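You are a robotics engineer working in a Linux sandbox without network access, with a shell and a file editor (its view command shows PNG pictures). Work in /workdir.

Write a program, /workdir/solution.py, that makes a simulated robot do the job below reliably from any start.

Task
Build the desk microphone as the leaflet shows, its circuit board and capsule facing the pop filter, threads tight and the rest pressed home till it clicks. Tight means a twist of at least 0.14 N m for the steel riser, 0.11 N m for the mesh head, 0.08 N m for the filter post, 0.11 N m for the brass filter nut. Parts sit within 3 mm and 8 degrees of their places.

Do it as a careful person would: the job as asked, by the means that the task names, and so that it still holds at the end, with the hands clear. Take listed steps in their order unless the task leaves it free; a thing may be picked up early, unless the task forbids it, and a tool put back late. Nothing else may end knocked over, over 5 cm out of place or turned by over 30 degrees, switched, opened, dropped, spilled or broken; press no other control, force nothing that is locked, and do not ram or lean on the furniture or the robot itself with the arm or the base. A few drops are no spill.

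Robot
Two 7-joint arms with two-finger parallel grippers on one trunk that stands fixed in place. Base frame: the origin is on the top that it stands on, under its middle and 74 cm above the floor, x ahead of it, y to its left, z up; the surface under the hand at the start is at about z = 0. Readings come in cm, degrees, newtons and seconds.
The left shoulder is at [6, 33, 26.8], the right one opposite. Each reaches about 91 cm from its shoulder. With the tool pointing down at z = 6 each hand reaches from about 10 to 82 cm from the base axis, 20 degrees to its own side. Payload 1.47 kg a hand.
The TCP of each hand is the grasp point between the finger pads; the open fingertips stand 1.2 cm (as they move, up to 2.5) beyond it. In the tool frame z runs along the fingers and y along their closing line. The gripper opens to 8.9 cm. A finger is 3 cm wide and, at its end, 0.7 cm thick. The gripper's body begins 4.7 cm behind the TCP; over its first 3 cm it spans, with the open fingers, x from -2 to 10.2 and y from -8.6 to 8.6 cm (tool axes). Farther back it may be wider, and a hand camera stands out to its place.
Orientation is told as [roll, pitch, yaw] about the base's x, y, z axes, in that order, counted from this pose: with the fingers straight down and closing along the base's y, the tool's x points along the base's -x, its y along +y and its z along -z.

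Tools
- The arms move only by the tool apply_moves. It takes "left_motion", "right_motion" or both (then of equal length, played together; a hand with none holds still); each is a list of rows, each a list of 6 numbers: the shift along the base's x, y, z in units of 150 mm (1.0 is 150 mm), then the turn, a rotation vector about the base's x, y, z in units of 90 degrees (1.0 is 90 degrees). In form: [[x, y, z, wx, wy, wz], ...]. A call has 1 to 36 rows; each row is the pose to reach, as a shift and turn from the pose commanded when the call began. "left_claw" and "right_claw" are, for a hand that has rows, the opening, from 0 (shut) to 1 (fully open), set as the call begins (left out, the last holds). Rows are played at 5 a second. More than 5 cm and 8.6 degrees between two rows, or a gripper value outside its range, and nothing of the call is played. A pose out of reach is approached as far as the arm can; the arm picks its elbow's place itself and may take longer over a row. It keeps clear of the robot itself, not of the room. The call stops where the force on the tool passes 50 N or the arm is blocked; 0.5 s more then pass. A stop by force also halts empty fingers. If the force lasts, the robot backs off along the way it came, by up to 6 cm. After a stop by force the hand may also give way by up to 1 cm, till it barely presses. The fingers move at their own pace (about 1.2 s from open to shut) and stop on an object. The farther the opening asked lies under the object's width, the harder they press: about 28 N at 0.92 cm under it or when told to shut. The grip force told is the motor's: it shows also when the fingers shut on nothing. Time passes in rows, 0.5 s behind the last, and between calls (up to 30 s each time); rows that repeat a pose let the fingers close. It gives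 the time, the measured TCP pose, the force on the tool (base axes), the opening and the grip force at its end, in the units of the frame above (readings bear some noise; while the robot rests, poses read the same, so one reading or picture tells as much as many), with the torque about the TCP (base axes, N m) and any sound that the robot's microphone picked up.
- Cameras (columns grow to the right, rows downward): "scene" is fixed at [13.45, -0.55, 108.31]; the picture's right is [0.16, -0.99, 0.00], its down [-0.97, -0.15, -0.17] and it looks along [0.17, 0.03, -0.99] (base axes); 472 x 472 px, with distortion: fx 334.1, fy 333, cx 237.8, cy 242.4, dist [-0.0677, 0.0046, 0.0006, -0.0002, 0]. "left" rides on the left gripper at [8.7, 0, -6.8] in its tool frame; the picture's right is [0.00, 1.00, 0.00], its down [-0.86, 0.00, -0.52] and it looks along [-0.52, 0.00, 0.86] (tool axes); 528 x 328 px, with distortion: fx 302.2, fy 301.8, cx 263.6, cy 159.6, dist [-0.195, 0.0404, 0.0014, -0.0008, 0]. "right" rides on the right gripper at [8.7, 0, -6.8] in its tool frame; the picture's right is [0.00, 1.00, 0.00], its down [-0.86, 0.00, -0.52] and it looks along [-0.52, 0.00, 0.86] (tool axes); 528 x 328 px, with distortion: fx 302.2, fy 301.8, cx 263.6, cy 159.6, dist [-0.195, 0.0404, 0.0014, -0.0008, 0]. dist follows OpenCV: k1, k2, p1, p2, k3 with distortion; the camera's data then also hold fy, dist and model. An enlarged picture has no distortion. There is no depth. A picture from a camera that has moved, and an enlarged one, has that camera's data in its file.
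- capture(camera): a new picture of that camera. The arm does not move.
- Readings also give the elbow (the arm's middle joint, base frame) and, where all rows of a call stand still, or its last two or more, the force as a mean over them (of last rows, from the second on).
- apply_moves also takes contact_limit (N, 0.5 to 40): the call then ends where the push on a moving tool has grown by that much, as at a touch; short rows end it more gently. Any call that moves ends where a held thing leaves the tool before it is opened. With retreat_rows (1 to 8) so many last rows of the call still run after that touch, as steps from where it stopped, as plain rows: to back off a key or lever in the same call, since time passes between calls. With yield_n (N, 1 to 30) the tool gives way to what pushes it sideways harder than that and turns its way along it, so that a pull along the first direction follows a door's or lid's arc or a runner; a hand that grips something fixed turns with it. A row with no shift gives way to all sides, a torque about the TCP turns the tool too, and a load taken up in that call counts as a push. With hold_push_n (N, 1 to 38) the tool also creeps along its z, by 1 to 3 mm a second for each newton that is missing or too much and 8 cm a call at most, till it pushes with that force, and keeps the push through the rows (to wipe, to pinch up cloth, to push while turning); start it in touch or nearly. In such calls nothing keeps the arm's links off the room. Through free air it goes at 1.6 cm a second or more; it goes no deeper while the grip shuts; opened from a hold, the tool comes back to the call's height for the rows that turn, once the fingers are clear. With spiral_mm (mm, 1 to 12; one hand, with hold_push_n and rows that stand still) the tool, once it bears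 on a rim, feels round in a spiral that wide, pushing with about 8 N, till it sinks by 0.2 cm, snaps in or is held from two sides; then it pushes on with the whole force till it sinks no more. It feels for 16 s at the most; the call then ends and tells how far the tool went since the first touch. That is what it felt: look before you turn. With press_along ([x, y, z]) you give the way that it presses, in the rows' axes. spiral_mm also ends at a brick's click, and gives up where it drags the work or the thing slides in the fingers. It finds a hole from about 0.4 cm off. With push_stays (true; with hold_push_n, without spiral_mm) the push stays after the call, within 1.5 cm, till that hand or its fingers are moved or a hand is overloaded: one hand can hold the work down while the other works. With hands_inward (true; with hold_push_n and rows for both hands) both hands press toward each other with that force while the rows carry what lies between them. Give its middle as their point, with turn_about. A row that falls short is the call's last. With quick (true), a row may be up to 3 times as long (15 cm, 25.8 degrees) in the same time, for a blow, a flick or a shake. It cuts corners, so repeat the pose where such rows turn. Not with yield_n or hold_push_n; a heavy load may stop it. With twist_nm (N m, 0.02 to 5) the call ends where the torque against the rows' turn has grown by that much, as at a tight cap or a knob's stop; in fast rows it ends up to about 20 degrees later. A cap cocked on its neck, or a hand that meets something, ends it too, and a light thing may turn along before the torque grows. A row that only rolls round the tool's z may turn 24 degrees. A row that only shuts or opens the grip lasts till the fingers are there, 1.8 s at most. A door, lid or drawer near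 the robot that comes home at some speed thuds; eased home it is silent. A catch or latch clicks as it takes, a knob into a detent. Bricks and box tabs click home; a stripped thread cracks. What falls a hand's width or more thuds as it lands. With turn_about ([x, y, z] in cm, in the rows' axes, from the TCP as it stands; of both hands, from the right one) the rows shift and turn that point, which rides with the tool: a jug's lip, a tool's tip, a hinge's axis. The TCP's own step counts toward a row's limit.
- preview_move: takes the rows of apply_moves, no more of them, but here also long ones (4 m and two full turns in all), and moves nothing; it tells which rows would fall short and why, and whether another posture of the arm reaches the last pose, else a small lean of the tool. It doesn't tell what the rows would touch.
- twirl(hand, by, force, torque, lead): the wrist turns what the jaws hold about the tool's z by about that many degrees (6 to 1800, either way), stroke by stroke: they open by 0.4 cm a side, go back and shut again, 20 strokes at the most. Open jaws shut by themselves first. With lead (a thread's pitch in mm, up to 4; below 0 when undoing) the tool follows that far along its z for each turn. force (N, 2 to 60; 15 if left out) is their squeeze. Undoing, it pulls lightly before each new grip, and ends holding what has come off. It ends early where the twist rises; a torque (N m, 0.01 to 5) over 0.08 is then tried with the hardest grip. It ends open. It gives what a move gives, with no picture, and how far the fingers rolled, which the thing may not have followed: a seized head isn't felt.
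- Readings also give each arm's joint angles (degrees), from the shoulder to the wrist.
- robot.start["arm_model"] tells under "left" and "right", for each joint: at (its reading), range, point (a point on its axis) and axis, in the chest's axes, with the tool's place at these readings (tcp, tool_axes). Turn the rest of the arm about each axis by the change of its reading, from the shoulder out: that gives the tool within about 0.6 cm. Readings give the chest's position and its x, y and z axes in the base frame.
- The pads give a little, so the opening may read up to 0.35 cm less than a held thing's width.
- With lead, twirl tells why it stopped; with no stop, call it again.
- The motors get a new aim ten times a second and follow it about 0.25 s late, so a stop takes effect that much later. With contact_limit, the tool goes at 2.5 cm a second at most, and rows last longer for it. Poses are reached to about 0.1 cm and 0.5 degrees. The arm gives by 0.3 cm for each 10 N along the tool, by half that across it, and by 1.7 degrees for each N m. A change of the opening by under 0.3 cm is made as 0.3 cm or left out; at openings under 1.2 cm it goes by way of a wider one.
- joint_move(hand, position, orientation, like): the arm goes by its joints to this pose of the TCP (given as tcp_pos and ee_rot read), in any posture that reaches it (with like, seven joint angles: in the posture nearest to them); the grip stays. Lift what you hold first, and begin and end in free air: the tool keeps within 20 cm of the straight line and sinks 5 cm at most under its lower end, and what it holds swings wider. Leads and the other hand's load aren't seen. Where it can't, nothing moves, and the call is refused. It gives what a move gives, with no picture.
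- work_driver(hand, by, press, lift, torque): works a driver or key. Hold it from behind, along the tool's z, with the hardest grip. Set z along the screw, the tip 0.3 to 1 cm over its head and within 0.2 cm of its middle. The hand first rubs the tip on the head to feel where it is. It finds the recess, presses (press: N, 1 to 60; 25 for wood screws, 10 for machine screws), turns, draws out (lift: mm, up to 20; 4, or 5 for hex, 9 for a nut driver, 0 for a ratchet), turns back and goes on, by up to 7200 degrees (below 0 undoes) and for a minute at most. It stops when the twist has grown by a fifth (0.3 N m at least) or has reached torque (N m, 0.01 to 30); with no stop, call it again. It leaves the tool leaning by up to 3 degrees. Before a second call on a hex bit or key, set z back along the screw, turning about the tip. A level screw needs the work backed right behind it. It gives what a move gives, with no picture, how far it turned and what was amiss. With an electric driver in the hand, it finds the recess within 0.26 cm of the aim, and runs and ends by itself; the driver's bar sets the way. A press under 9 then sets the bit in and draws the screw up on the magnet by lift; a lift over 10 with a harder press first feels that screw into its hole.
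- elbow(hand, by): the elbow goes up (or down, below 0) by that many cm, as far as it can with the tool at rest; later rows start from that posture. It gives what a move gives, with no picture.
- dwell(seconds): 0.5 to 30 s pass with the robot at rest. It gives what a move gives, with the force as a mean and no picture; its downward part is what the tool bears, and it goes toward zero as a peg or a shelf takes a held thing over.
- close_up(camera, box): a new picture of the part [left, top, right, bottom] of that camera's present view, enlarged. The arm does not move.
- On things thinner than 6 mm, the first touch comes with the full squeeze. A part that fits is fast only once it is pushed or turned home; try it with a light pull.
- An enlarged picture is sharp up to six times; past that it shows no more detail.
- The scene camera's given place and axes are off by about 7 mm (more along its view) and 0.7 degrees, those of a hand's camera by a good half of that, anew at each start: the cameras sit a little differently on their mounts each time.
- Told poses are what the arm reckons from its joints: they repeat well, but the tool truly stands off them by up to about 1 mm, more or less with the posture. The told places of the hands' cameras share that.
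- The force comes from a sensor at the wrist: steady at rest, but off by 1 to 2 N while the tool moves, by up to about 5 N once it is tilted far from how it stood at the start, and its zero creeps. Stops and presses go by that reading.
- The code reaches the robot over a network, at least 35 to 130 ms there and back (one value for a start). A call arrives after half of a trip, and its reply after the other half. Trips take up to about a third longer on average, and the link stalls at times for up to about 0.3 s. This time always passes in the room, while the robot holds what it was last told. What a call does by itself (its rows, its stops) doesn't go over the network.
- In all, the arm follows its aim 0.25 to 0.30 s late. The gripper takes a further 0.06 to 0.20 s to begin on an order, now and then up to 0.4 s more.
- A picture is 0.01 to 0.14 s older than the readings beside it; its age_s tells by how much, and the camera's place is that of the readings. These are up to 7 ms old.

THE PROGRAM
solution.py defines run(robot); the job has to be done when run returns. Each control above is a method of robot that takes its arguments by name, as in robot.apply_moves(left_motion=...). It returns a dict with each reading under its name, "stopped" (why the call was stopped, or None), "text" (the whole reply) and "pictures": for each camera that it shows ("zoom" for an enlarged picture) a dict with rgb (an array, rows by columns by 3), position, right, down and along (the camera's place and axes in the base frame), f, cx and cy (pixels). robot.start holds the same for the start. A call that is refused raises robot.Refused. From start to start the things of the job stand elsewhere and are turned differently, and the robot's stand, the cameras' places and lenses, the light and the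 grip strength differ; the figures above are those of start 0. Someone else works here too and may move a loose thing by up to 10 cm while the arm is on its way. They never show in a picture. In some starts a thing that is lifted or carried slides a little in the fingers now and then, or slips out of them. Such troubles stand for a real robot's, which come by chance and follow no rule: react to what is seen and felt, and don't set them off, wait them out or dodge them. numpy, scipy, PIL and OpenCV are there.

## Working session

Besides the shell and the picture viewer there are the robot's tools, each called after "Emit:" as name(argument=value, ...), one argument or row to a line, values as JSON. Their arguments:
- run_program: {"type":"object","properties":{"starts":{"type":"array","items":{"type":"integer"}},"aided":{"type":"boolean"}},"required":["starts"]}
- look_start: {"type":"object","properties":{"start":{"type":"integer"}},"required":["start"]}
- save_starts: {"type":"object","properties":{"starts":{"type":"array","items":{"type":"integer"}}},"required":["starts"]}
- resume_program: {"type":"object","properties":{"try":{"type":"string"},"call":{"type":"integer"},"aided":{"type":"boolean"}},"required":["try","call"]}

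Start 0 reads:
time_s: 0.0
left_tcp_pos: [35.04, 17.51, 32.59]
left_ee_rot: [-0.1, 0.2, 0.1]
left_contact_force: [0.0, 0.0, 0.0]
left_torque: [0.0, 0.0, 0.0]
left_width: 8.88
left_gripper_force: 0.1
left_joint angles: [61.8, -33.1, -25.1, 127.7, -13.3, 83.1, -137.9]
left_elbow: [2.31, 44.59, 53.89]
right_tcp_pos: [43.08, -16.93, 26.28]
right_ee_rot: [0.0, 0.0, 0.0]
right_contact_force: [0.0, 0.0, 0.0]
right_torque: [0.0, 0.0, 0.0]
right_width: 8.88
right_gripper_force: 0.0
right_joint angles: [82.7, -23.7, -51.5, 124.9, -19.4, 71.4, -140.0]
right_elbow: [8.91, -42.21, 55.0]
chest position: [-0.01, 0.01, 26.81]
chest axes: [[1.0, -0.0002, 0.0], [0.0002, 1.0, 0.0], [0.0, 0.0, 1.0]]
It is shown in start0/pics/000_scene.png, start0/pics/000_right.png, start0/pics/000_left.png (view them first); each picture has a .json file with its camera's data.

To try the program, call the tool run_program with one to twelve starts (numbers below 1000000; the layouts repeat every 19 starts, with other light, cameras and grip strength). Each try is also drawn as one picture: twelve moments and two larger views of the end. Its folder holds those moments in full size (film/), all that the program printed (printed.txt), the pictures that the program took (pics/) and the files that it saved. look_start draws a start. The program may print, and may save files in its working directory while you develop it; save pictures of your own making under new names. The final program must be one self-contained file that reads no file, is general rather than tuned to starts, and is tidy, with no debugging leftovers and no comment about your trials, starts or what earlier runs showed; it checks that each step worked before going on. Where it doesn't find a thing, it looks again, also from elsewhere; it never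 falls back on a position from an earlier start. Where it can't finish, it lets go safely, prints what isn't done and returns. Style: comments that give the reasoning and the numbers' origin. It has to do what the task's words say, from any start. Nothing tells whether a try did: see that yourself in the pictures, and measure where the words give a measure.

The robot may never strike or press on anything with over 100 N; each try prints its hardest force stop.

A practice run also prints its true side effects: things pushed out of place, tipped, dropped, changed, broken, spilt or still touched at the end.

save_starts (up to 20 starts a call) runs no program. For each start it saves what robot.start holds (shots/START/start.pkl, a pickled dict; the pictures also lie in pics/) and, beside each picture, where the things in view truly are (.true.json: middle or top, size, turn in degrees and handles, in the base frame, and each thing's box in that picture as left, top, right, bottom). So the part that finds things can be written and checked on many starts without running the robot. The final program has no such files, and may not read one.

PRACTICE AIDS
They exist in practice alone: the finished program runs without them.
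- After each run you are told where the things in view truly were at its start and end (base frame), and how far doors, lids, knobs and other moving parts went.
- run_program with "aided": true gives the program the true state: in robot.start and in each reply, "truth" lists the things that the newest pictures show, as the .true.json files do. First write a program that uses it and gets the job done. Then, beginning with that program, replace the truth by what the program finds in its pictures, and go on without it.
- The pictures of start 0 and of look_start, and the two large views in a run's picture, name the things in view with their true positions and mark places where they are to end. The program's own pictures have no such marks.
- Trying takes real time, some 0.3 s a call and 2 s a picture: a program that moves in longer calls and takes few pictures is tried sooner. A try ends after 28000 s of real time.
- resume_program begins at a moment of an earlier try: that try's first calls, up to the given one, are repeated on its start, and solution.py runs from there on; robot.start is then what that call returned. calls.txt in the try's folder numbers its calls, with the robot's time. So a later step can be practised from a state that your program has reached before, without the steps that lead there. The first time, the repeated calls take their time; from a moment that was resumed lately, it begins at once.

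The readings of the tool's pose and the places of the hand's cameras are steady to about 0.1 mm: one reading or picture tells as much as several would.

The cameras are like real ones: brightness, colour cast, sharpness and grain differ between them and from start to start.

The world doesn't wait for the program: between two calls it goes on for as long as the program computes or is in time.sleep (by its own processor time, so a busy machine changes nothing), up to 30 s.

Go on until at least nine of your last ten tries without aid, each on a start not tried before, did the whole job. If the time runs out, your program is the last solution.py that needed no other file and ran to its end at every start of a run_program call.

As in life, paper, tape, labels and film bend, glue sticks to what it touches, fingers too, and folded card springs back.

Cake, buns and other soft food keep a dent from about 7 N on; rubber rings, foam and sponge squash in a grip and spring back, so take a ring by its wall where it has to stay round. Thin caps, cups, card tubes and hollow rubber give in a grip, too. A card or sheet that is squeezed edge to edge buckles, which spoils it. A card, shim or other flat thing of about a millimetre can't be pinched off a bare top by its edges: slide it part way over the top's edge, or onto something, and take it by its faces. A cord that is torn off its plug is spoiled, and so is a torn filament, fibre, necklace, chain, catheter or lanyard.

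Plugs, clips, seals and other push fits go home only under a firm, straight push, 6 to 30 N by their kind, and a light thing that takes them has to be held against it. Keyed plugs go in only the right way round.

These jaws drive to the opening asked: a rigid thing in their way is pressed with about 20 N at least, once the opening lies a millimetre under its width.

```bash
cd /workdir; ls -laR . | head -60; cat start0/pics/*.json; nproc; free -g; python3 -c "import cv2, scipy, numpy, PIL; print(cv2.__version__, scipy.__version__, numpy.__version__, PIL.__version__)"; python3 --version; pip list 2>/dev/null
```

```text
.:
total 16
drwxr-xr-x  4 agent agent 4096 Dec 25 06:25 .
drwxr-xr-x 22 root  root  4096 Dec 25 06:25 ..
drwxr-xr-x  2 agent agent 4096 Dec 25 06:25 pics
drwxr-xr-x  3 agent agent 4096 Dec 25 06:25 start0

./pics:
total 8
drwxr-xr-x 2 agent agent 4096 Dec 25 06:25 .
drwxr-xr-x 4 agent agent 4096 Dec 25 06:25 ..

./start0:
total 12
drwxr-xr-x 3 agent agent 4096 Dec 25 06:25 .
drwxr-xr-x 4 agent agent 4096 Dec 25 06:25 ..
drwxr-xr-x 2 agent agent 4096 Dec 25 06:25 pics

./start0/pics:
total 844
drwxr-xr-x 2 agent agent   4096 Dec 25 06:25 .
drwxr-xr-x 3 agent agent   4096 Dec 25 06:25 ..
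-rw-r--r-- 1 agent agent    271 Jan  1  1970 000_left.json
-rw-r--r-- 1 agent agent 212518 Jan  1  1970 000_left.png
-rw-r--r-- 1 agent agent    273 Jan  1  1970 000_right.json
-rw-r--r-- 1 agent agent 265781 Jan  1  1970 000_right.png
-rw-r--r-- 1 agent agent    275 Jan  1  1970 000_scene.json
-rw-r--r-- 1 agent agent 360460 Jan  1  1970 000_scene.png
{"position": [26.33, 17.48, 39.38], "right": [-0.003, 1.0, -0.0021], "down": [0.8569, 0.0037, 0.5156], "along": [0.5156, -0.0002, -0.8569], "f": 302.2, "cx": 263.6, "cy": 159.6, "fy": 301.8, "dist": [-0.195, 0.0404, 0.0014, -0.0008, 0], "model": "radial", "age_s": 0.038}{"position": [34.32, -16.88, 32.98], "right": [-0.0001, 1.0, -0.0005], "down": [0.8554, 0.0004, 0.5181], "along": [0.5181, -0.0004, -0.8554], "f": 302.2, "cx": 263.6, "cy": 159.6, "fy": 301.8, "dist": [-0.195, 0.0404, 0.0014, -0.0008, 0], "model": "radial", "age_s": 0.042}{"position": [13.45, -0.55, 108.31], "right": [0.1558, -0.9878, 0.0], "down": [-0.9732, -0.1535, -0.1714], "along": [0.1693, 0.0267, -0.9852], "f": 334.1, "cx": 237.8, "cy": 242.4, "fy": 333.0, "dist": [-0.0677, 0.0046, 0.0006, -0.0002, 0], "model": "radial", "age_s": 0.042}2
               total        used        free      shared  buff/cache   available
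Mem:               3           0           3           0           0           3
Swap:              0           0           0
4.12.0 1.16.1 2.3.5 12.3.0
Python 3.13.15
```

View /workdir/start0/pics/000_scene.png

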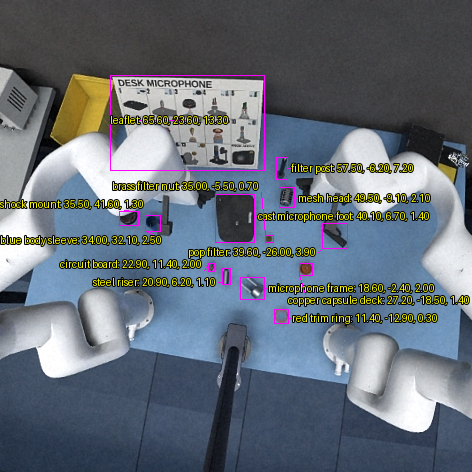

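View /workdir/start0/pics/000_right.png

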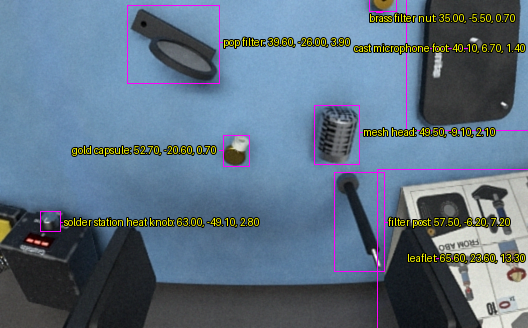

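View /workdir/start0/pics/000_left.png

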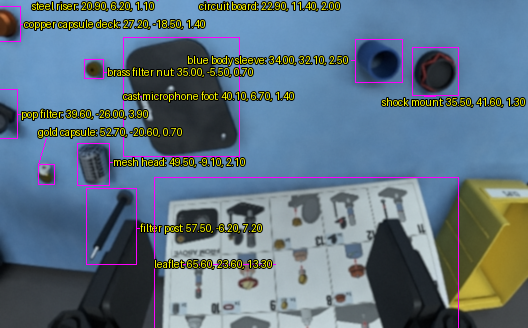

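Emit:
save_starts(
  starts=[0,1,2,3,4,5,6,7,8,9,10,11,12,13,14,15,16,17,18],
)

```text
shots/0: start.pkl, pics/000_scene.true.json, pics/000_right.true.json, pics/000_left.true.json
shots/1: start.pkl, pics/000_scene.true.json, pics/000_right.true.json, pics/000_left.true.json
shots/2: start.pkl, pics/000_scene.true.json, pics/000_right.true.json, pics/000_left.true.json
shots/3: start.pkl, pics/000_scene.true.json, pics/000_right.true.json, pics/000_left.true.json
shots/4: start.pkl, pics/000_scene.true.json, pics/000_right.true.json, pics/000_left.true.json
shots/5: start.pkl, pics/000_scene.true.json, pics/000_right.true.json, pics/000_left.true.json
shots/6: start.pkl, pics/000_scene.true.json, pics/000_right.true.json, pics/000_left.true.json
shots/7: start.pkl, pics/000_scene.true.json, pics/000_right.true.json, pics/000_left.true.json
shots/8: start.pkl, pics/000_scene.true.json, pics/000_right.true.json, pics/000_left.true.json
shots/9: start.pkl, pics/000_scene.true.json, pics/000_right.true.json, pics/000_left.true.json
shots/10: start.pkl, pics/000_scene.true.json, pics/000_right.true.json, pics/000_left.true.json
shots/11: start.pkl, pics/000_scene.true.json, pics/000_right.true.json, pics/000_left.true.json
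shots/12: start.pkl, pics/000_scene.true.json, pics/000_right.true.json, pics/000_left.true.json
shots/13: start.pkl, pics/000_scene.true.json, pics/000_right.true.json, pics/000_left.true.json
shots/14: start.pkl, pics/000_scene.true.json, pics/000_right.true.json, pics/000_left.true.json
shots/15: start.pkl, pics/000_scene.true.json, pics/000_right.true.json, pics/000_left.true.json
shots/16: start.pkl, pics/000_scene.true.json, pics/000_right.true.json, pics/000_left.true.json
shots/17: start.pkl, pics/000_scene.true.json, pics/000_right.true.json, pics/000_left.true.json
shots/18: start.pkl, pics/000_scene.true.json, pics/000_right.true.json, pics/000_left.true.json
```

```bash
cd /workdir; ls -R shots/0; cat shots/0/pics/*scene.true.json; python3 -c "
import pickle
d=pickle.load(open('shots/0/start.pkl','rb'))
for k,v in d.items():
    if k=='pictures':
        for c,p in v.items(): print(c,{a:(b if a!='rgb' else b.shape) for a,b in p.items()})
    else: print(repr(k),v if k!='text' else len(v))
"
```

```text
shots/0:
pics
start.pkl

shots/0/pics:
000_left.json
000_left.png
000_left.true.json
000_right.json
000_right.png
000_right.true.json
000_scene.json
000_scene.png
000_scene.true.json
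{"time_s": 0.0, "things": [{"name": "cast microphone foot", "centre": [40.1, 6.7, 1.4], "size": [16.2, 13.0, 2.7], "yaw": 8.0, "tilt": 0, "foot_top_z": [0.0, 2.7], "box": [215, 194, 254, 242]}, {"name": "circuit board", "centre": [22.9, 11.4, 2.0], "size": [1.6, 2.6, 4.0], "yaw": -117.0, "tilt": 0, "foot_top_z": [0.0, 4.0], "box": [208, 263, 214, 271]}, {"name": "blue body sleeve", "centre": [34.0, 32.1, 2.5], "size": [4.1, 4.1, 5.0], "yaw": -63.0, "tilt": 0, "foot_top_z": [0.0, 5.0], "box": [145, 215, 160, 231]}, {"name": "red trim ring", "centre": [11.4, -12.9, 0.3], "size": [4.2, 4.2, 0.6], "yaw": 95.0, "tilt": 0, "foot_top_z": [0.0, 0.6], "box": [274, 309, 288, 323]}, {"name": "pop filter", "centre": [39.6, -26.0, 3.9], "size": [2.2, 10.0, 7.8], "yaw": 148.0, "tilt": 0, "foot_top_z": [0.0, 7.8], "box": [322, 223, 347, 248]}, {"name": "steel riser", "centre": [20.9, 6.2, 1.1], "size": [2.2, 2.2, 5.0], "yaw": 6.0, "tilt": 90, "foot_top_z": [0.0, 2.2], "box": [222, 268, 230, 284]}, {"name": "shock mount", "centre": [35.5, 41.6, 1.3], "size": [5.8, 5.8, 2.5], "yaw": 99.0, "tilt": 0, "foot_top_z": [0.0, 2.5], "box": [119, 211, 138, 225]}, {"name": "microphone frame", "centre": [18.6, -2.4, 2.0], "size": [3.9, 3.9, 6.6], "yaw": 58.0, "tilt": 90, "foot_top_z": [0.0, 3.9], "box": [240, 277, 264, 299]}, {"name": "copper capsule deck", "centre": [27.2, -18.5, 1.4], "size": [4.0, 4.0, 2.8], "yaw": -92.0, "tilt": 0, "foot_top_z": [0.0, 2.8], "box": [299, 263, 312, 275]}, {"name": "gold capsule", "centre": [52.7, -20.6, 0.7], "size": [1.8, 2.8, 3.8], "yaw": -24.0, "tilt": 99, "foot_top_z": [-0.5, 1.9]}, {"name": "mesh head", "centre": [49.5, -9.1, 2.1], "size": [4.1, 4.1, 5.5], "yaw": 176.0, "tilt": 90, "foot_top_z": [0.0, 4.1], "box": [279, 187, 294, 207]}, {"name": "filter post",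 "centre": [57.5, -6.2, 7.2], "size": [2.8, 2.7, 14.4], "yaw": -81.0, "tilt": 0, "foot_top_z": [0.0, 14.4], "box": [276, 157, 287, 179]}, {"name": "brass filter nut", "centre": [35.0, -5.5, 0.7], "size": [2.1, 2.1, 1.4], "yaw": -67.0, "tilt": 0, "foot_top_z": [0.0, 1.4], "box": [265, 235, 273, 242]}, {"name": "leaflet", "centre": [65.6, 23.6, 13.3], "size": [42.0, 19.3, 26.5], "yaw": -84.0, "tilt": 0, "foot_top_z": [0.0, 26.5], "box": [110, 75, 264, 170]}, {"name": "solder station heat knob", "centre": [63.0, -49.1, 2.8], "handles": [[62.8, -49.1, 2.8]], "moves": "turns", "axis": [0.98, -0.17, 0.0], "pivot": [63.8, -49.3, 2.8], "now": 0.0, "shut_open": [0.0, 270.0]}]}'stopped' None
'text' 673
'time_s' 0.0
'left_tcp_pos' [35.04, 17.51, 32.59]
'left_ee_rot' [-0.1, 0.2, 0.1]
'left_contact_force' [0.0, 0.0, 0.0]
'left_torque' [0.0, 0.0, 0.0]
'left_width' 8.88
'left_gripper_force' 0.1
'left_joint angles' [61.8, -33.1, -25.1, 127.7, -13.3, 83.1, -137.9]
'left_elbow' [2.31, 44.59, 53.89]
'right_tcp_pos' [43.08, -16.93, 26.28]
'right_ee_rot' [0.0, 0.0, 0.0]
'right_contact_force' [0.0, 0.0, 0.0]
'right_torque' [0.0, 0.0, 0.0]
'right_width' 8.88
'right_gripper_force' 0.0
'right_joint angles' [82.7, -23.7, -51.5, 124.9, -19.4, 71.4, -140.0]
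'right_elbow' [8.91, -42.21, 55.0]
'chest position' [-0.01, 0.01, 26.81]
'chest axes' [[1.0, -0.0002, 0.0], [0.0002, 1.0, 0.0], [0.0, 0.0, 1.0]]
scene {'position': array([ 13.45,  -0.55, 108.31]), 'right': array([ 0.1558, -0.9878,  0.    ]), 'down': array([-0.9732, -0.1535, -0.1714]), 'along': array([ 0.1693,  0.0267, -0.9852]), 'f': 334.1, 'cx': 237.8, 'cy': 242.4, 'fy': 333.0, 'dist': array([-0.0677,  0.0046,  0.0006, -0.0002,  0.    ]), 'model': 'radial', 'age_s': 0.042, 'rgb': (472, 472, 3)}
right {'position': array([ 34.32, -16.88,  32.98]), 'right': array([-1.e-04,  1.e+00, -5.e-04]), 'down': array([8.554e-01, 4.000e-04, 5.181e-01]), 'along': array([ 5.181e-01, -4.000e-04, -8.554e-01]), 'f': 302.2, 'cx': 263.6, 'cy': 159.6, 'fy': 301.8, 'dist': array([-0.195 ,  0.0404,  0.0014, -0.0008,  0.    ]), 'model': 'radial', 'age_s': 0.042, 'rgb': (328, 528, 3)}
left {'position': array([26.33, 17.48, 39.38]), 'right': array([-0.003 ,  1.    , -0.0021]), 'down': array([0.8569, 0.0037, 0.5156]), 'along': array([ 5.156e-01, -2.000e-04, -8.569e-01]), 'f': 302.2, 'cx': 263.6, 'cy': 159.6, 'fy': 301.8, 'dist': array([-0.195 ,  0.0404,  0.0014, -0.0008,  0.    ]), 'model': 'radial', 'age_s': 0.038, 'rgb': (328, 528, 3)}
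'arm_model' {'left': {'at': [61.77, -33.08, -25.14, 127.66, -13.31, 83.1, -137.9], 'range': [[-175.0, 175.0], [-116.0, 118.0], [-175.0, 175.0], [-3.0, 181.0], [-175.0, 175.0], [-95.0, 178.0], [-175.0, 175.0]], 'point': [[6.0, 33.0, 0.0], [6.0, 33.0, 0.0], [-1.56, 47.09, 24.56], [2.29, 44.64, 27.15], [29.45, 22.64, 30.49], [29.45, 22.64, 30.49], [35.08, 17.53, 20.78]], 'axis': [[0.0, 0.0, -1.0], [0.8811, 0.4729, 0.0], [0.2581, -0.4809, -0.8379], [0.6293, 0.7418, -0.2319], [-0.738, 0.6638, 0.1209], [0.6684, 0.7438, -0.0035], [0.0028, 0.0021, 1.0]], 'slides': [False, False, False, False, False, False, False], 'tcp': [35.03, 17.5, 5.8], 'tool_axes': [[-1.0, -0.0027, 0.0028], [-0.0027, 1.0, -0.0021], [-0.0028, -0.0021, -1.0]]}, 'right': {'at': [82.66, -23.65, -51.49, 124.88, -19.35, 71.4, -139.95], 'range': [[-175.0, 175.0], [-116.0, 118.0], [-175.0, 175.0], [-3.0, 181.0], [-175.0, 175.0], [-95.0, 178.0], [-175.0, 175.0]], 'point': [[6.0, -33.0, 0.0], [6.0, -33.0, 0.0], [4.5, -44.66, 26.84], [8.96, -42.21, 28.15], [37.25, -21.8, 24.16], [37.25, -21.8, 24.16], [43.07, -16.91, 14.46]], 'axis': [[0.0, 0.0, 1.0], [-0.9918, 0.1278, 0.0], [-0.0513, -0.3979, 0.916], [-0.526, 0.7905, 0.3139], [0.7257, 0.6096, -0.3189], [-0.6432, 0.7657, -0.0002], [0.0001, -0.0001, -1.0]], 'slides': [False, False, False, False, False, False, False], 'tcp': [43.07, -16.92, -0.52], 'tool_axes': [[-1.0, 0.0002, -0.0001], [0.0002, 1.0, -0.0001], [0.0001, -0.0001, -1.0]]}}
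```

```bash
cd /workdir; cat > explore1.py <<'EOF'
import numpy as np
def run(robot):
    print(robot.start['text'])
    r=robot.close_up(camera='scene', box=[105,70,270,180])
    print(r['text']); print({k:v for k,v in r['pictures']['zoom'].items() if k!='rgb'}, r['pictures']['zoom']['rgb'].shape)
    # move the left arm out of the way
    r=robot.joint_move(hand='left', position=[25,45,30], orientation=[0,0,0])
    print(r['text'])
    r=robot.joint_move(hand='right', position=[25,-45,30], orientation=[0,0,0])
    print(r['text'])
    r=robot.capture(camera='scene')
    r=robot.close_up(camera='scene', box=[105,70,270,180])
    r=robot.close_up(camera='scene', box=[105,70,190,130])
    r=robot.close_up(camera='scene', box=[185,70,270,130])
    r=robot.close_up(camera='scene', box=[105,115,190,175])
    r=robot.close_up(camera='scene', box=[185,115,270,175])
    print(r['text']); print({k:v for k,v in r['pictures']['zoom'].items() if k!='rgb'}, r['pictures']['zoom']['rgb'].shape)
    r=robot.apply_moves(left_motion=[[0,0,0.1,0,0,0]])
    print(r['text']); print(r.keys(), r['pictures'].keys())
EOF
cp explore1.py solution.py
python3 - <<'EOF'
from PIL import Image
ims=[Image.open(f'/workdir/shots/{i}/pics/000_scene.png').crop((40,40,440,380)) for i in range(19)]
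W=Image.new('RGB',(400*5,340*4))
for i,im in enumerate(ims): W.paste(im,(400*(i%5),340*(i//5)))
W.save('/workdir/pics/all_scene.png')
EOF
```

```text
(no output)
```

Emit:
run_program(
  starts=[0],
  aided=true,
)

```text
start 0: the program ran to its end; ended at 5 s after 10 calls; force stops 0; side effects: none; picture: runs/002_start0/film.png
truly, at the start (base frame, cm): cast microphone foot middle [40.1, 6.7, 1.4], turned 8.0 degrees; circuit board middle [22.9, 11.4, 2.0], turned -117.0 degrees; blue body sleeve middle [34.0, 32.1, 2.5], turned -63.0 degrees; red trim ring middle [11.4, -12.9, 0.3], turned 95.0 degrees; pop filter middle [39.6, -26.0, 3.9], turned 148.0 degrees; steel riser middle [20.9, 6.2, 1.1], turned 6.0 degrees; shock mount middle [35.5, 41.6, 1.3], turned 99.0 degrees; microphone frame middle [18.6, -2.4, 2.0], turned 58.0 degrees; copper capsule deck middle [27.2, -18.5, 1.4], turned -92.0 degrees; gold capsule middle [52.7, -20.6, 0.7], turned -24.0 degrees; mesh head middle [49.5, -9.1, 2.1], turned 176.0 degrees; filter post middle [57.5, -6.2, 7.2], turned -81.0 degrees; brass filter nut middle [35.0, -5.5, 0.7], turned -67.0 degrees; leaflet middle [65.6, 23.6, 13.3], turned -84.0 degrees; solder station heat knob middle [63.0, -49.1, 2.8], turned to 0.0 degrees (shut 0.0, open 270.0)
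truly, at the end (base frame, cm): cast microphone foot middle [40.1, 6.7, 1.4], turned 8.0 degrees; circuit board middle [22.9, 11.4, 2.0], turned -117.0 degrees; blue body sleeve middle [34.0, 32.1, 2.5], turned -63.0 degrees; red trim ring middle [11.4, -12.9, 0.3], turned 95.0 degrees; pop filter middle [39.6, -26.0, 3.9], turned 148.0 degrees; steel riser middle [20.9, 6.2, 1.1], turned 6.0 degrees; shock mount middle [35.5, 41.6, 1.3], turned 99.0 degrees; microphone frame middle [18.6, -2.4, 2.0], turned 58.0 degrees; copper capsule deck middle [27.2, -18.5, 1.4], turned -92.0 degrees; gold capsule middle [52.7, -20.6, 0.7], turned -24.0 degrees; mesh head middle [49.5, -9.1, 2.1], turned 176.0 degrees; filter post middle [57.5, -6.2, 7.2], turned -81.0 degrees; brass filter nut middle [35.0, -5.5, 0.7], turned -67.0 degrees
truly, parts that move: solder station heat knob turns from 0 (shut) to 270 (open) degrees: 0 at the start, 0 to 0 on the way, 0 at the end
ight_contact_force: [-0.1, -0.1, 0.1]
right_torque: [0.02, -0.01, 0.0]
right_width: 8.88
right_gripper_force: 0.0
right_joint angles: [82.7, -23.6, -51.5, 124.9, -19.3, 71.4, -139.9]
right_elbow: [9.02, -42.18, 55.01]
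chest position: [-0.01, 0.01, 26.81]
chest axes: [[1.0, 0.0001, 0.0], [-0.0001, 1.0, 0.0], [0.0, 0.0, 1.0]]
time_s: 4.0
left_tcp_pos: [25.04, 44.98, 30.01]
left_ee_rot: [-0.2, 0.1, -0.3]
left_contact_force: [0.1, -0.2, 0.2]
left_torque: [0.02, 0.01, 0.0]
left_width: 8.88
left_gripper_force: 0.1
left_joint angles: [47.5, -79.8, -35.5, 140.4, -37.8, 112.0, -156.2]
left_elbow: [-10.69, 55.78, 36.19]
right_tcp_pos: [24.99, -45.04, 29.97]
right_ee_rot: [0.1, -0.2, 0.0]
right_contact_force: [-0.1, -0.2, 0.0]
right_torque: [0.03, -0.02, 0.0]
right_width: 8.88
right_gripper_force: 0.0
right_joint angles: [47.9, -80.5, -35.4, 140.5, -38.2, 112.4, -155.6]
right_elbow: [-10.7, -56.01, 35.9]
chest position: [-0.01, 0.01, 26.81]
chest axes: [[1.0, -0.0002, 0.0], [0.0002, 1.0, 0.0], [0.0, 0.0, 1.0]]
5.48 times; it has an f, cx and cy of its own
{'position': array([ 13.45,  -0.55, 108.31]), 'right': array([ 0.1558, -0.9878,  0.    ]), 'down': array([-0.9732, -0.1535, -0.1714]), 'along': array([ 0.1693,  0.0267, -0.9852]), 'f': 1832.3, 'cx': 293.1, 'cy': 776.8, 'age_s': 0.027} (472, 472, 3)
time_s: 5.3
left_tcp_pos: [25.03, 44.98, 31.54]
left_ee_rot: [-0.2, 0.0, -0.3]
left_contact_force: [-0.3, -0.2, 0.3]
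left_torque: [0.03, -0.05, 0.0]
left_width: 8.88
left_gripper_force: 0.1
left_joint angles: [48.0, -78.1, -34.2, 137.8, -36.5, 113.0, -156.4]
left_elbow: [-10.4, 55.6, 37.1]
right_tcp_pos: [25.04, -45.01, 29.97]
right_ee_rot: [0.0, -0.1, 0.0]
right_contact_force: [0.0, -0.2, -0.2]
right_torque: [0.03, -0.01, 0.0]
right_width: 8.88
right_gripper_force: 0.1
right_joint angles: [48.0, -80.4, -35.4, 140.5, -38.2, 112.4, -155.6]
right_elbow: [-10.61, -56.01, 35.88]
left joints allow a turn about the tool's z of: [70.0, -360.0]
chest position: [-0.01, 0.01, 26.81]
chest axes: [[1.0, 0.0, 0.0], [0.0, 1.0, 0.0], [0.0, 0.0, 1.0]]
dict_keys(['stopped', 'text', 'time_s', 'left_tcp_pos', 'left_ee_rot', 'left_contact_force', 'left_torque', 'left_width', 'left_gripper_force', 'left_joint angles', 'left_elbow', 'right_tcp_pos', 'right_ee_rot', 'right_contact_force', 'right_torque', 'right_width', 'right_gripper_force', 'right_joint angles', 'right_elbow', "left joints allow a turn about the tool's z of", 'chest position', 'chest axes', 'truth', 'pictures']) dict_keys([])
```

View /workdir/pics/all_scene.png

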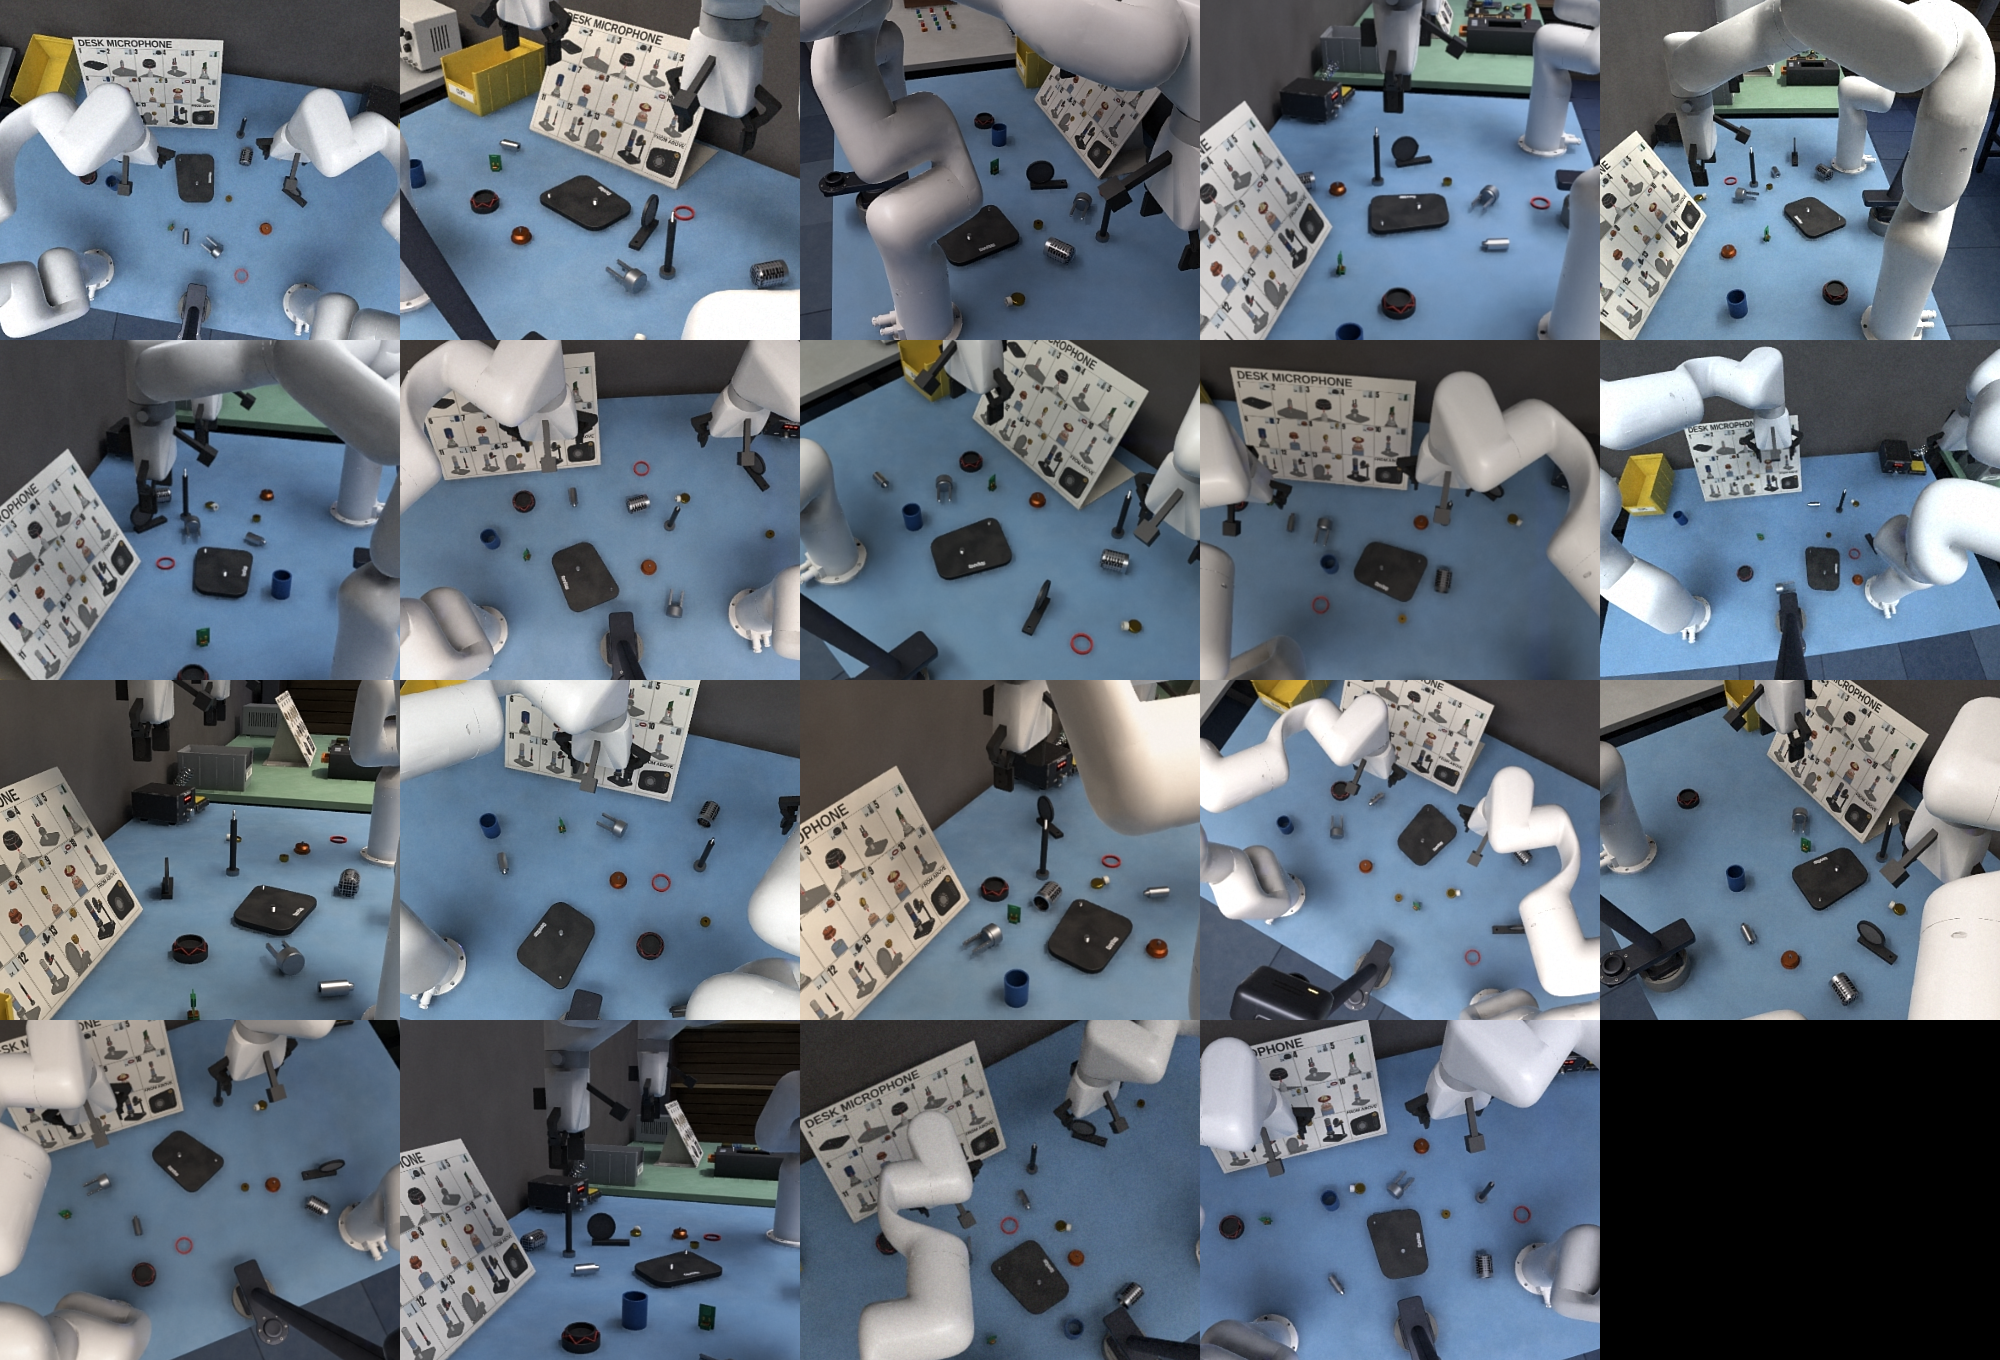

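```bash
cd /workdir; ls runs/002_start0 runs/002_start0/pics; cat runs/002_start0/calls.txt; python3 - <<'EOF'
from PIL import Image
import glob
fs=sorted(glob.glob('/workdir/runs/002_start0/pics/*zoom*.png'))
print(fs)
ims=[Image.open(f) for f in fs[-4:]]
print([i.size for i in ims])
W=Image.new('RGB',(472*2,472*2))
for i,im in enumerate(ims): W.paste(im,(472*(i%2),472*(i//2)))
W.save('/workdir/pics/leaf.png')
EOF
python3 - <<'EOF'
import json,glob,collections
T=collections.defaultdict(list)
for i in range(19):
    seen={}
    for c in ['scene','left','right']:
        for t in json.load(open(f'/workdir/shots/{i}/pics/000_{c}.true.json'))['things']:
            seen[t['name']]=t
    for n,t in seen.items(): T[n].append((i,t))
for n,l in T.items():
    print(n,len(l), set(tuple(t.get('size',())) for i,t in l), set(t.get('tilt') for i,t in l))
    print('   ',' '.join(f"({t['centre'][0]:.0f},{t['centre'][1]:.0f};{t.get('yaw',0):.0f})" for i,t in l))
EOF
```

```text
runs/002_start0:
calls.txt
film
film.png
pics
printed.txt
solution.py

runs/002_start0/pics:
000_left.json
000_left.png
000_right.json
000_right.png
000_scene.json
000_scene.png
001_zoom.json
001_zoom.png
004_scene.json
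004_scene.png
005_zoom.json
005_zoom.png
006_zoom.json
006_zoom.png
007_zoom.json
007_zoom.png
008_zoom.json
008_zoom.png
009_zoom.json
009_zoom.png
1 0.1 s close_up
2 1.9 s joint_move
3 4.0 s joint_move
4 4.1 s capture
5 4.2 s close_up
6 4.2 s close_up
7 4.3 s close_up
8 4.4 s close_up
9 4.5 s close_up
10 5.3 s apply_moves
['/workdir/runs/002_start0/pics/001_zoom.png', '/workdir/runs/002_start0/pics/005_zoom.png', '/workdir/runs/002_start0/pics/006_zoom.png', '/workdir/runs/002_start0/pics/007_zoom.png', '/workdir/runs/002_start0/pics/008_zoom.png', '/workdir/runs/002_start0/pics/009_zoom.png']
[(472, 472), (472, 472), (472, 472), (472, 472)]
cast microphone foot 19 {(16.2, 13.0, 2.7)} {0}
    (40,7;8) (43,23;80) (19,-13;15) (36,3;11) (20,-4;119) (35,-1;-88) (18,8;-161) (29,16;-24) (36,11;-107) (17,-13;-12) (28,2;-106) (17,9;160) (33,-4;-94) (41,7;-17) (42,-0;175) (39,1;-156) (31,-4;-138) (24,9;3) (20,-1;-5)
circuit board 19 {(1.6, 2.6, 4.0)} {0}
    (23,11;-117) (40,48;36) (29,8;-63) (47,22;3) (33,5;164) (34,21;-62) (24,22;67) (45,27;104) (50,45;59) (32,8;-14) (34,36;-161) (44,16;-58) (47,-1;101) (21,-2;165) (42,10;28) (37,35;179) (24,19;77) (17,24;0) (34,28;169)
blue body sleeve 19 {(4.1, 4.1, 5.0)} {0}
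    (34,32;-63) (26,57;-3) (33,21;120) (41,40;154) (38,28;168) (21,3;126) (29,31;63) (24,30;93) (35,26;-94) (45,40;61) (28,44;-161) (40,32;-42) (38,15;9) (24,43;6) (23,11;-112) (38,52;53) (35,20;84) (9,7;-33) (35,12;63)
red trim ring 19 {(4.2, 4.2, 0.6)} {0}
    (11,-13;95) (53,7;-71) (39,-48;-51) (9,-6;137) (47,-23;134) (48,-2;153) (47,-9;116) (30,-15;-19) (25,26;70) (22,-27;-137) (18,-43;28) (37,-9;144) (38,-29;-75) (17,-22;23) (22,-34;178) (18,10;125) (25,-29;-110) (38,6;-65) (20,-33;170)
pop filter 18 {(2.2, 10.0, 7.8)} {0}
    (40,-26;148) (43,9;101) (39,-1;-100) (39,-19;115) (25,-38;0) (56,-16;141) (43,-40;118) (29,-5;111) (61,-11;-34) (24,-35;-74) (50,-2;-164) (10,-20;-160) (57,-34;60) (29,-27;30) (39,-20;-164) (23,-30;-12) (49,-17;104) (48,-23;130)
steel riser 18 {(2.2, 2.2, 5.0)} {90}
    (21,6;6) (48,52;106) (19,11;11) (32,-28;-71) (29,-15;154) (39,9;-175) (26,46;-91) (45,38;2) (46,-14;86) (16,26;-159) (32,27;-151) (26,-22;39) (44,24;159) (18,-2;83) (27,20;-7) (48,2;-149) (42,-0;174) (15,15;-159)
shock mount 19 {(5.8, 5.8, 2.5)} {0}
    (36,42;99) (30,40;-138) (31,31;39) (35,30;-44) (17,24;42) (34,31;74) (39,22;-25) (46,37;-135) (49,54;77) (19,15;78) (39,20;71) (22,-10;135) (55,-6;-9) (41,35;51) (26,42;-147) (15,22;118) (42,29;-58) (50,33;142) (35,37;161)
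microphone frame 19 {(3.9, 3.9, 6.6)} {90}
    (19,-2;58) (31,4;83) (43,-12;-126) (21,-3;64) (40,-13;166) (44,-15;107) (10,-14;-14) (35,33;-127) (43,29;177) (12,1;-86) (24,20;-57) (47,5;74) (48,8;72) (31,30;30) (45,18;-129) (41,25;94) (22,34;-26) (38,19;-28) (34,-6;-56)
copper capsule deck 19 {(4.0, 4.0, 2.8)} {0}
    (27,-18;-92) (27,26;99) (53,-7;-47) (54,-4;50) (43,10;-59) (29,-36;9) (19,-8;-56) (50,16;107) (50,4;-177) (11,-25;85) (26,-32;-88) (34,1;-24) (21,-7;159) (25,17;67) (22,-12;18) (24,-16;-60) (33,-27;74) (23,-3;-21) (43,-14;-110)
gold capsule 19 {(1.8, 2.8, 3.8)} {99}
    (53,-21;-24) (20,-6;-163) (23,-32;10) (40,-28;169) (55,-14;15) (42,-28;-38) (37,-19;-87) (40,-19;-40) (54,-20;62) (44,-32;-129) (43,-36;-169) (36,-33;172) (38,-20;51) (30,-9;122) (49,-15;-66) (47,-23;-83) (44,-26;94) (31,-4;44) (36,5;-103)
mesh head 19 {(4.1, 4.1, 5.5)} {90}
    (50,-9;176) (46,-15;142) (34,-23;-49) (62,-4;28) (15,-25;127) (56,-28;-153) (36,-7;104) (49,-7;121) (35,-3;-2) (28,-47;-44) (14,-11;86) (56,-16;-14) (44,-9;-92) (49,-20;-112) (27,-24;-93) (15,-24;37) (64,-9;75) (9,-8;-77) (10,-20;-12)
filter post 19 {(2.8, 2.7, 14.4)} {0}
    (58,-6;-81) (37,-0;-83) (45,-20;-53) (45,-9;-94) (39,-21;-59) (48,-22;-103) (30,-15;-100) (56,-2;-53) (51,-2;-67) (42,-25;-74) (39,-15;-80) (43,-17;-124) (49,-16;-94) (54,-10;-110) (56,-2;-113) (52,-13;-57) (55,-7;-83) (48,-6;-122) (27,-24;-86)
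brass filter nut 18 {(2.1, 2.1, 1.4)} {0}
    (35,-6;-67) (33,-14;-132) (29,-11;-114) (34,-19;89) (30,-25;72) (26,-40;115) (30,-29;-127) (24,6;103) (30,-18;-62) (29,-25;-172) (30,-20;11) (40,-52;-52) (21,4;-83) (57,-28;164) (26,-10;81) (29,-20;-36) (49,-40;136) (25,-14;-4)
leaflet 19 {(42.0, 19.3, 26.5)} {0}
    (66,24;-84) (68,34;-88) (60,20;-86) (63,29;-96) (64,14;-101) (65,18;-96) (57,23;-88) (66,28;-94) (67,31;-88) (63,11;-90) (62,28;-91) (67,14;-89) (67,20;-89) (67,26;-90) (64,25;-88) (64,17;-93) (68,26;-90) (67,16;-93) (58,15;-90)
solder station heat knob 11 {()} {None}
    (63,-49;0) (58,-54;0) (63,-54;0) (53,-49;0) (63,-39;0) (58,-54;0) (58,-49;0) (63,-54;0) (63,-54;0) (63,-44;0) (63,-44;0)
solder station 9 {(21.0, 14.6, 13.5)} {0}
    (65,-60;-100) (70,-60;-100) (60,-55;-100) (70,-45;-100) (65,-60;-100) (65,-55;-100) (70,-60;-100) (70,-60;-100) (70,-50;-100)
```

View /workdir/pics/leaf.png

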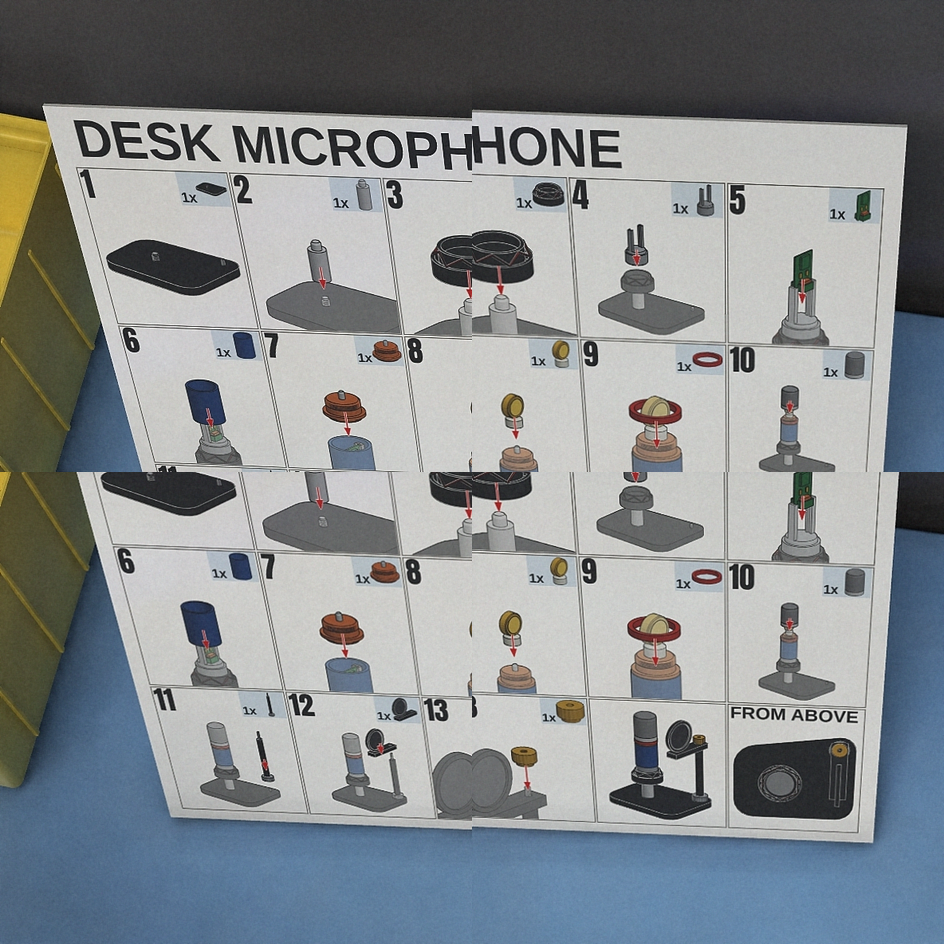

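```bash
cd /workdir; cat > explore2.py <<'EOF'
import numpy as np
from scipy.spatial.transform import Rotation as Rot
from PIL import Image
R0=np.diag([-1.,1,-1])
def rpy2R(r): return Rot.from_euler('xyz',r,degrees=True).as_matrix()@R0
def R2rpy(R): return Rot.from_matrix(R@R0).as_euler('xyz',degrees=True)
def project(p,P):
    d=np.asarray(P,float)-p['position']
    x,y,z=d@p['right'],d@p['down'],d@p['along']
    x/=z;y/=z
    if 'dist' in p:
        k1,k2,p1,p2,_=p['dist']; r2=x*x+y*y; s=1+k1*r2+k2*r2*r2
        x,y=x*s+2*p1*x*y+p2*(r2+2*x*x),y*s+p1*(r2+2*y*y)+2*p2*x*y
    return np.array([p['f']*x+p['cx'],p.get('fy',p['f'])*y+p['cy']])
def run(robot):
    r=robot.joint_move(hand='left', position=[44,21,30], orientation=[0,-22,6])
    r=robot.capture(camera='left')
    p=r['pictures']['left']
    for v in range(3):
      for u in range(3):
        x0=100+u*110; y0=60+v*75
        r=robot.close_up(camera='left', box=[x0,y0,x0+130,y0+81])
    print(r['text'])
EOF
cp explore2.py solution.py
```

```text
(no output)
```

Emit:
run_program(
  starts=[0],
  aided=true,
)

```text
start 0: the program ran to its end; ended at 2 s after 11 calls; force stops 0; side effects: none; picture: runs/003_start0/film.png
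truly, at the start (base frame, cm): cast microphone foot middle [40.1, 6.7, 1.4], turned 8.0 degrees; circuit board middle [22.9, 11.4, 2.0], turned -117.0 degrees; blue body sleeve middle [34.0, 32.1, 2.5], turned -63.0 degrees; red trim ring middle [11.4, -12.9, 0.3], turned 95.0 degrees; pop filter middle [39.6, -26.0, 3.9], turned 148.0 degrees; steel riser middle [20.9, 6.2, 1.1], turned 6.0 degrees; shock mount middle [35.5, 41.6, 1.3], turned 99.0 degrees; microphone frame middle [18.6, -2.4, 2.0], turned 58.0 degrees; copper capsule deck middle [27.2, -18.5, 1.4], turned -92.0 degrees; gold capsule middle [52.7, -20.6, 0.7], turned -24.0 degrees; mesh head middle [49.5, -9.1, 2.1], turned 176.0 degrees; filter post middle [57.5, -6.2, 7.2], turned -81.0 degrees; brass filter nut middle [35.0, -5.5, 0.7], turned -67.0 degrees; leaflet middle [65.6, 23.6, 13.3], turned -84.0 degrees; solder station heat knob middle [63.0, -49.1, 2.8], turned to 0.0 degrees (shut 0.0, open 270.0)
truly, at the end (base frame, cm): cast microphone foot middle [40.1, 6.7, 1.4], turned 8.0 degrees; circuit board middle [22.9, 11.4, 2.0], turned -117.0 degrees; blue body sleeve middle [34.0, 32.1, 2.5], turned -63.0 degrees; red trim ring middle [11.4, -12.9, 0.3], turned 95.0 degrees; pop filter middle [39.6, -26.0, 3.9], turned 148.0 degrees; steel riser middle [20.9, 6.2, 1.1], turned 6.0 degrees; shock mount middle [35.5, 41.6, 1.3], turned 99.0 degrees; microphone frame middle [18.6, -2.4, 2.0], turned 58.0 degrees; copper capsule deck middle [27.2, -18.5, 1.4], turned -92.0 degrees; gold capsule middle [52.7, -20.6, 0.7], turned -24.0 degrees; mesh head middle [49.5, -9.1, 2.1], turned 176.0 degrees; filter post middle [57.5, -6.2, 7.2], turned -81.0 degrees; brass filter nut middle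 [35.0, -5.5, 0.7], turned -67.0 degrees; leaflet middle [65.6, 23.6, 13.3], turned -84.0 degrees; solder station heat knob middle [63.0, -49.1, 2.8], turned to 0.0 degrees (shut 0.0, open 270.0)
truly, parts that move: solder station heat knob turns from 0 (shut) to 270 (open) degrees: 0 at the start, 0 to 0 on the way, 0 at the end
3.34 times; it has an f, cx and cy of its own
```

```bash
cd /workdir; cat > mont.py <<'EOF'
#!/usr/bin/env python3
"""mont.py out cols [scale] files... : montage"""
import sys
from PIL import Image, ImageDraw
import os
def mont(out,cols,files,scale=1.0,label=True):
    ims=[Image.open(f).convert('RGB') if isinstance(f,str) else f for f in files]
    ims=[im.resize((int(im.width*scale),int(im.height*scale)),Image.LANCZOS) if scale!=1 else im for im in ims]
    w=max(i.width for i in ims);h=max(i.height for i in ims)
    W=Image.new('RGB',(w*cols,h*((len(ims)+cols-1)//cols)))
    for i,im in enumerate(ims):
        if label and isinstance(files[i],str): ImageDraw.Draw(im).text((3,2),os.path.basename(files[i])[:-4],fill=(255,255,0))
        W.paste(im,(w*(i%cols),h*(i//cols)))
    W.save(out)
if __name__=='__main__':
    mont(sys.argv[1],int(sys.argv[2]),sys.argv[4:],float(sys.argv[3]))
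EOF
python3 mont.py pics/m.png 3 1 runs/003_start0/pics/0*_zoom.png; python3 -c "
from PIL import Image; print(Image.open('/workdir/pics/m.png').size)"
```

```text
(1584, 984)
```

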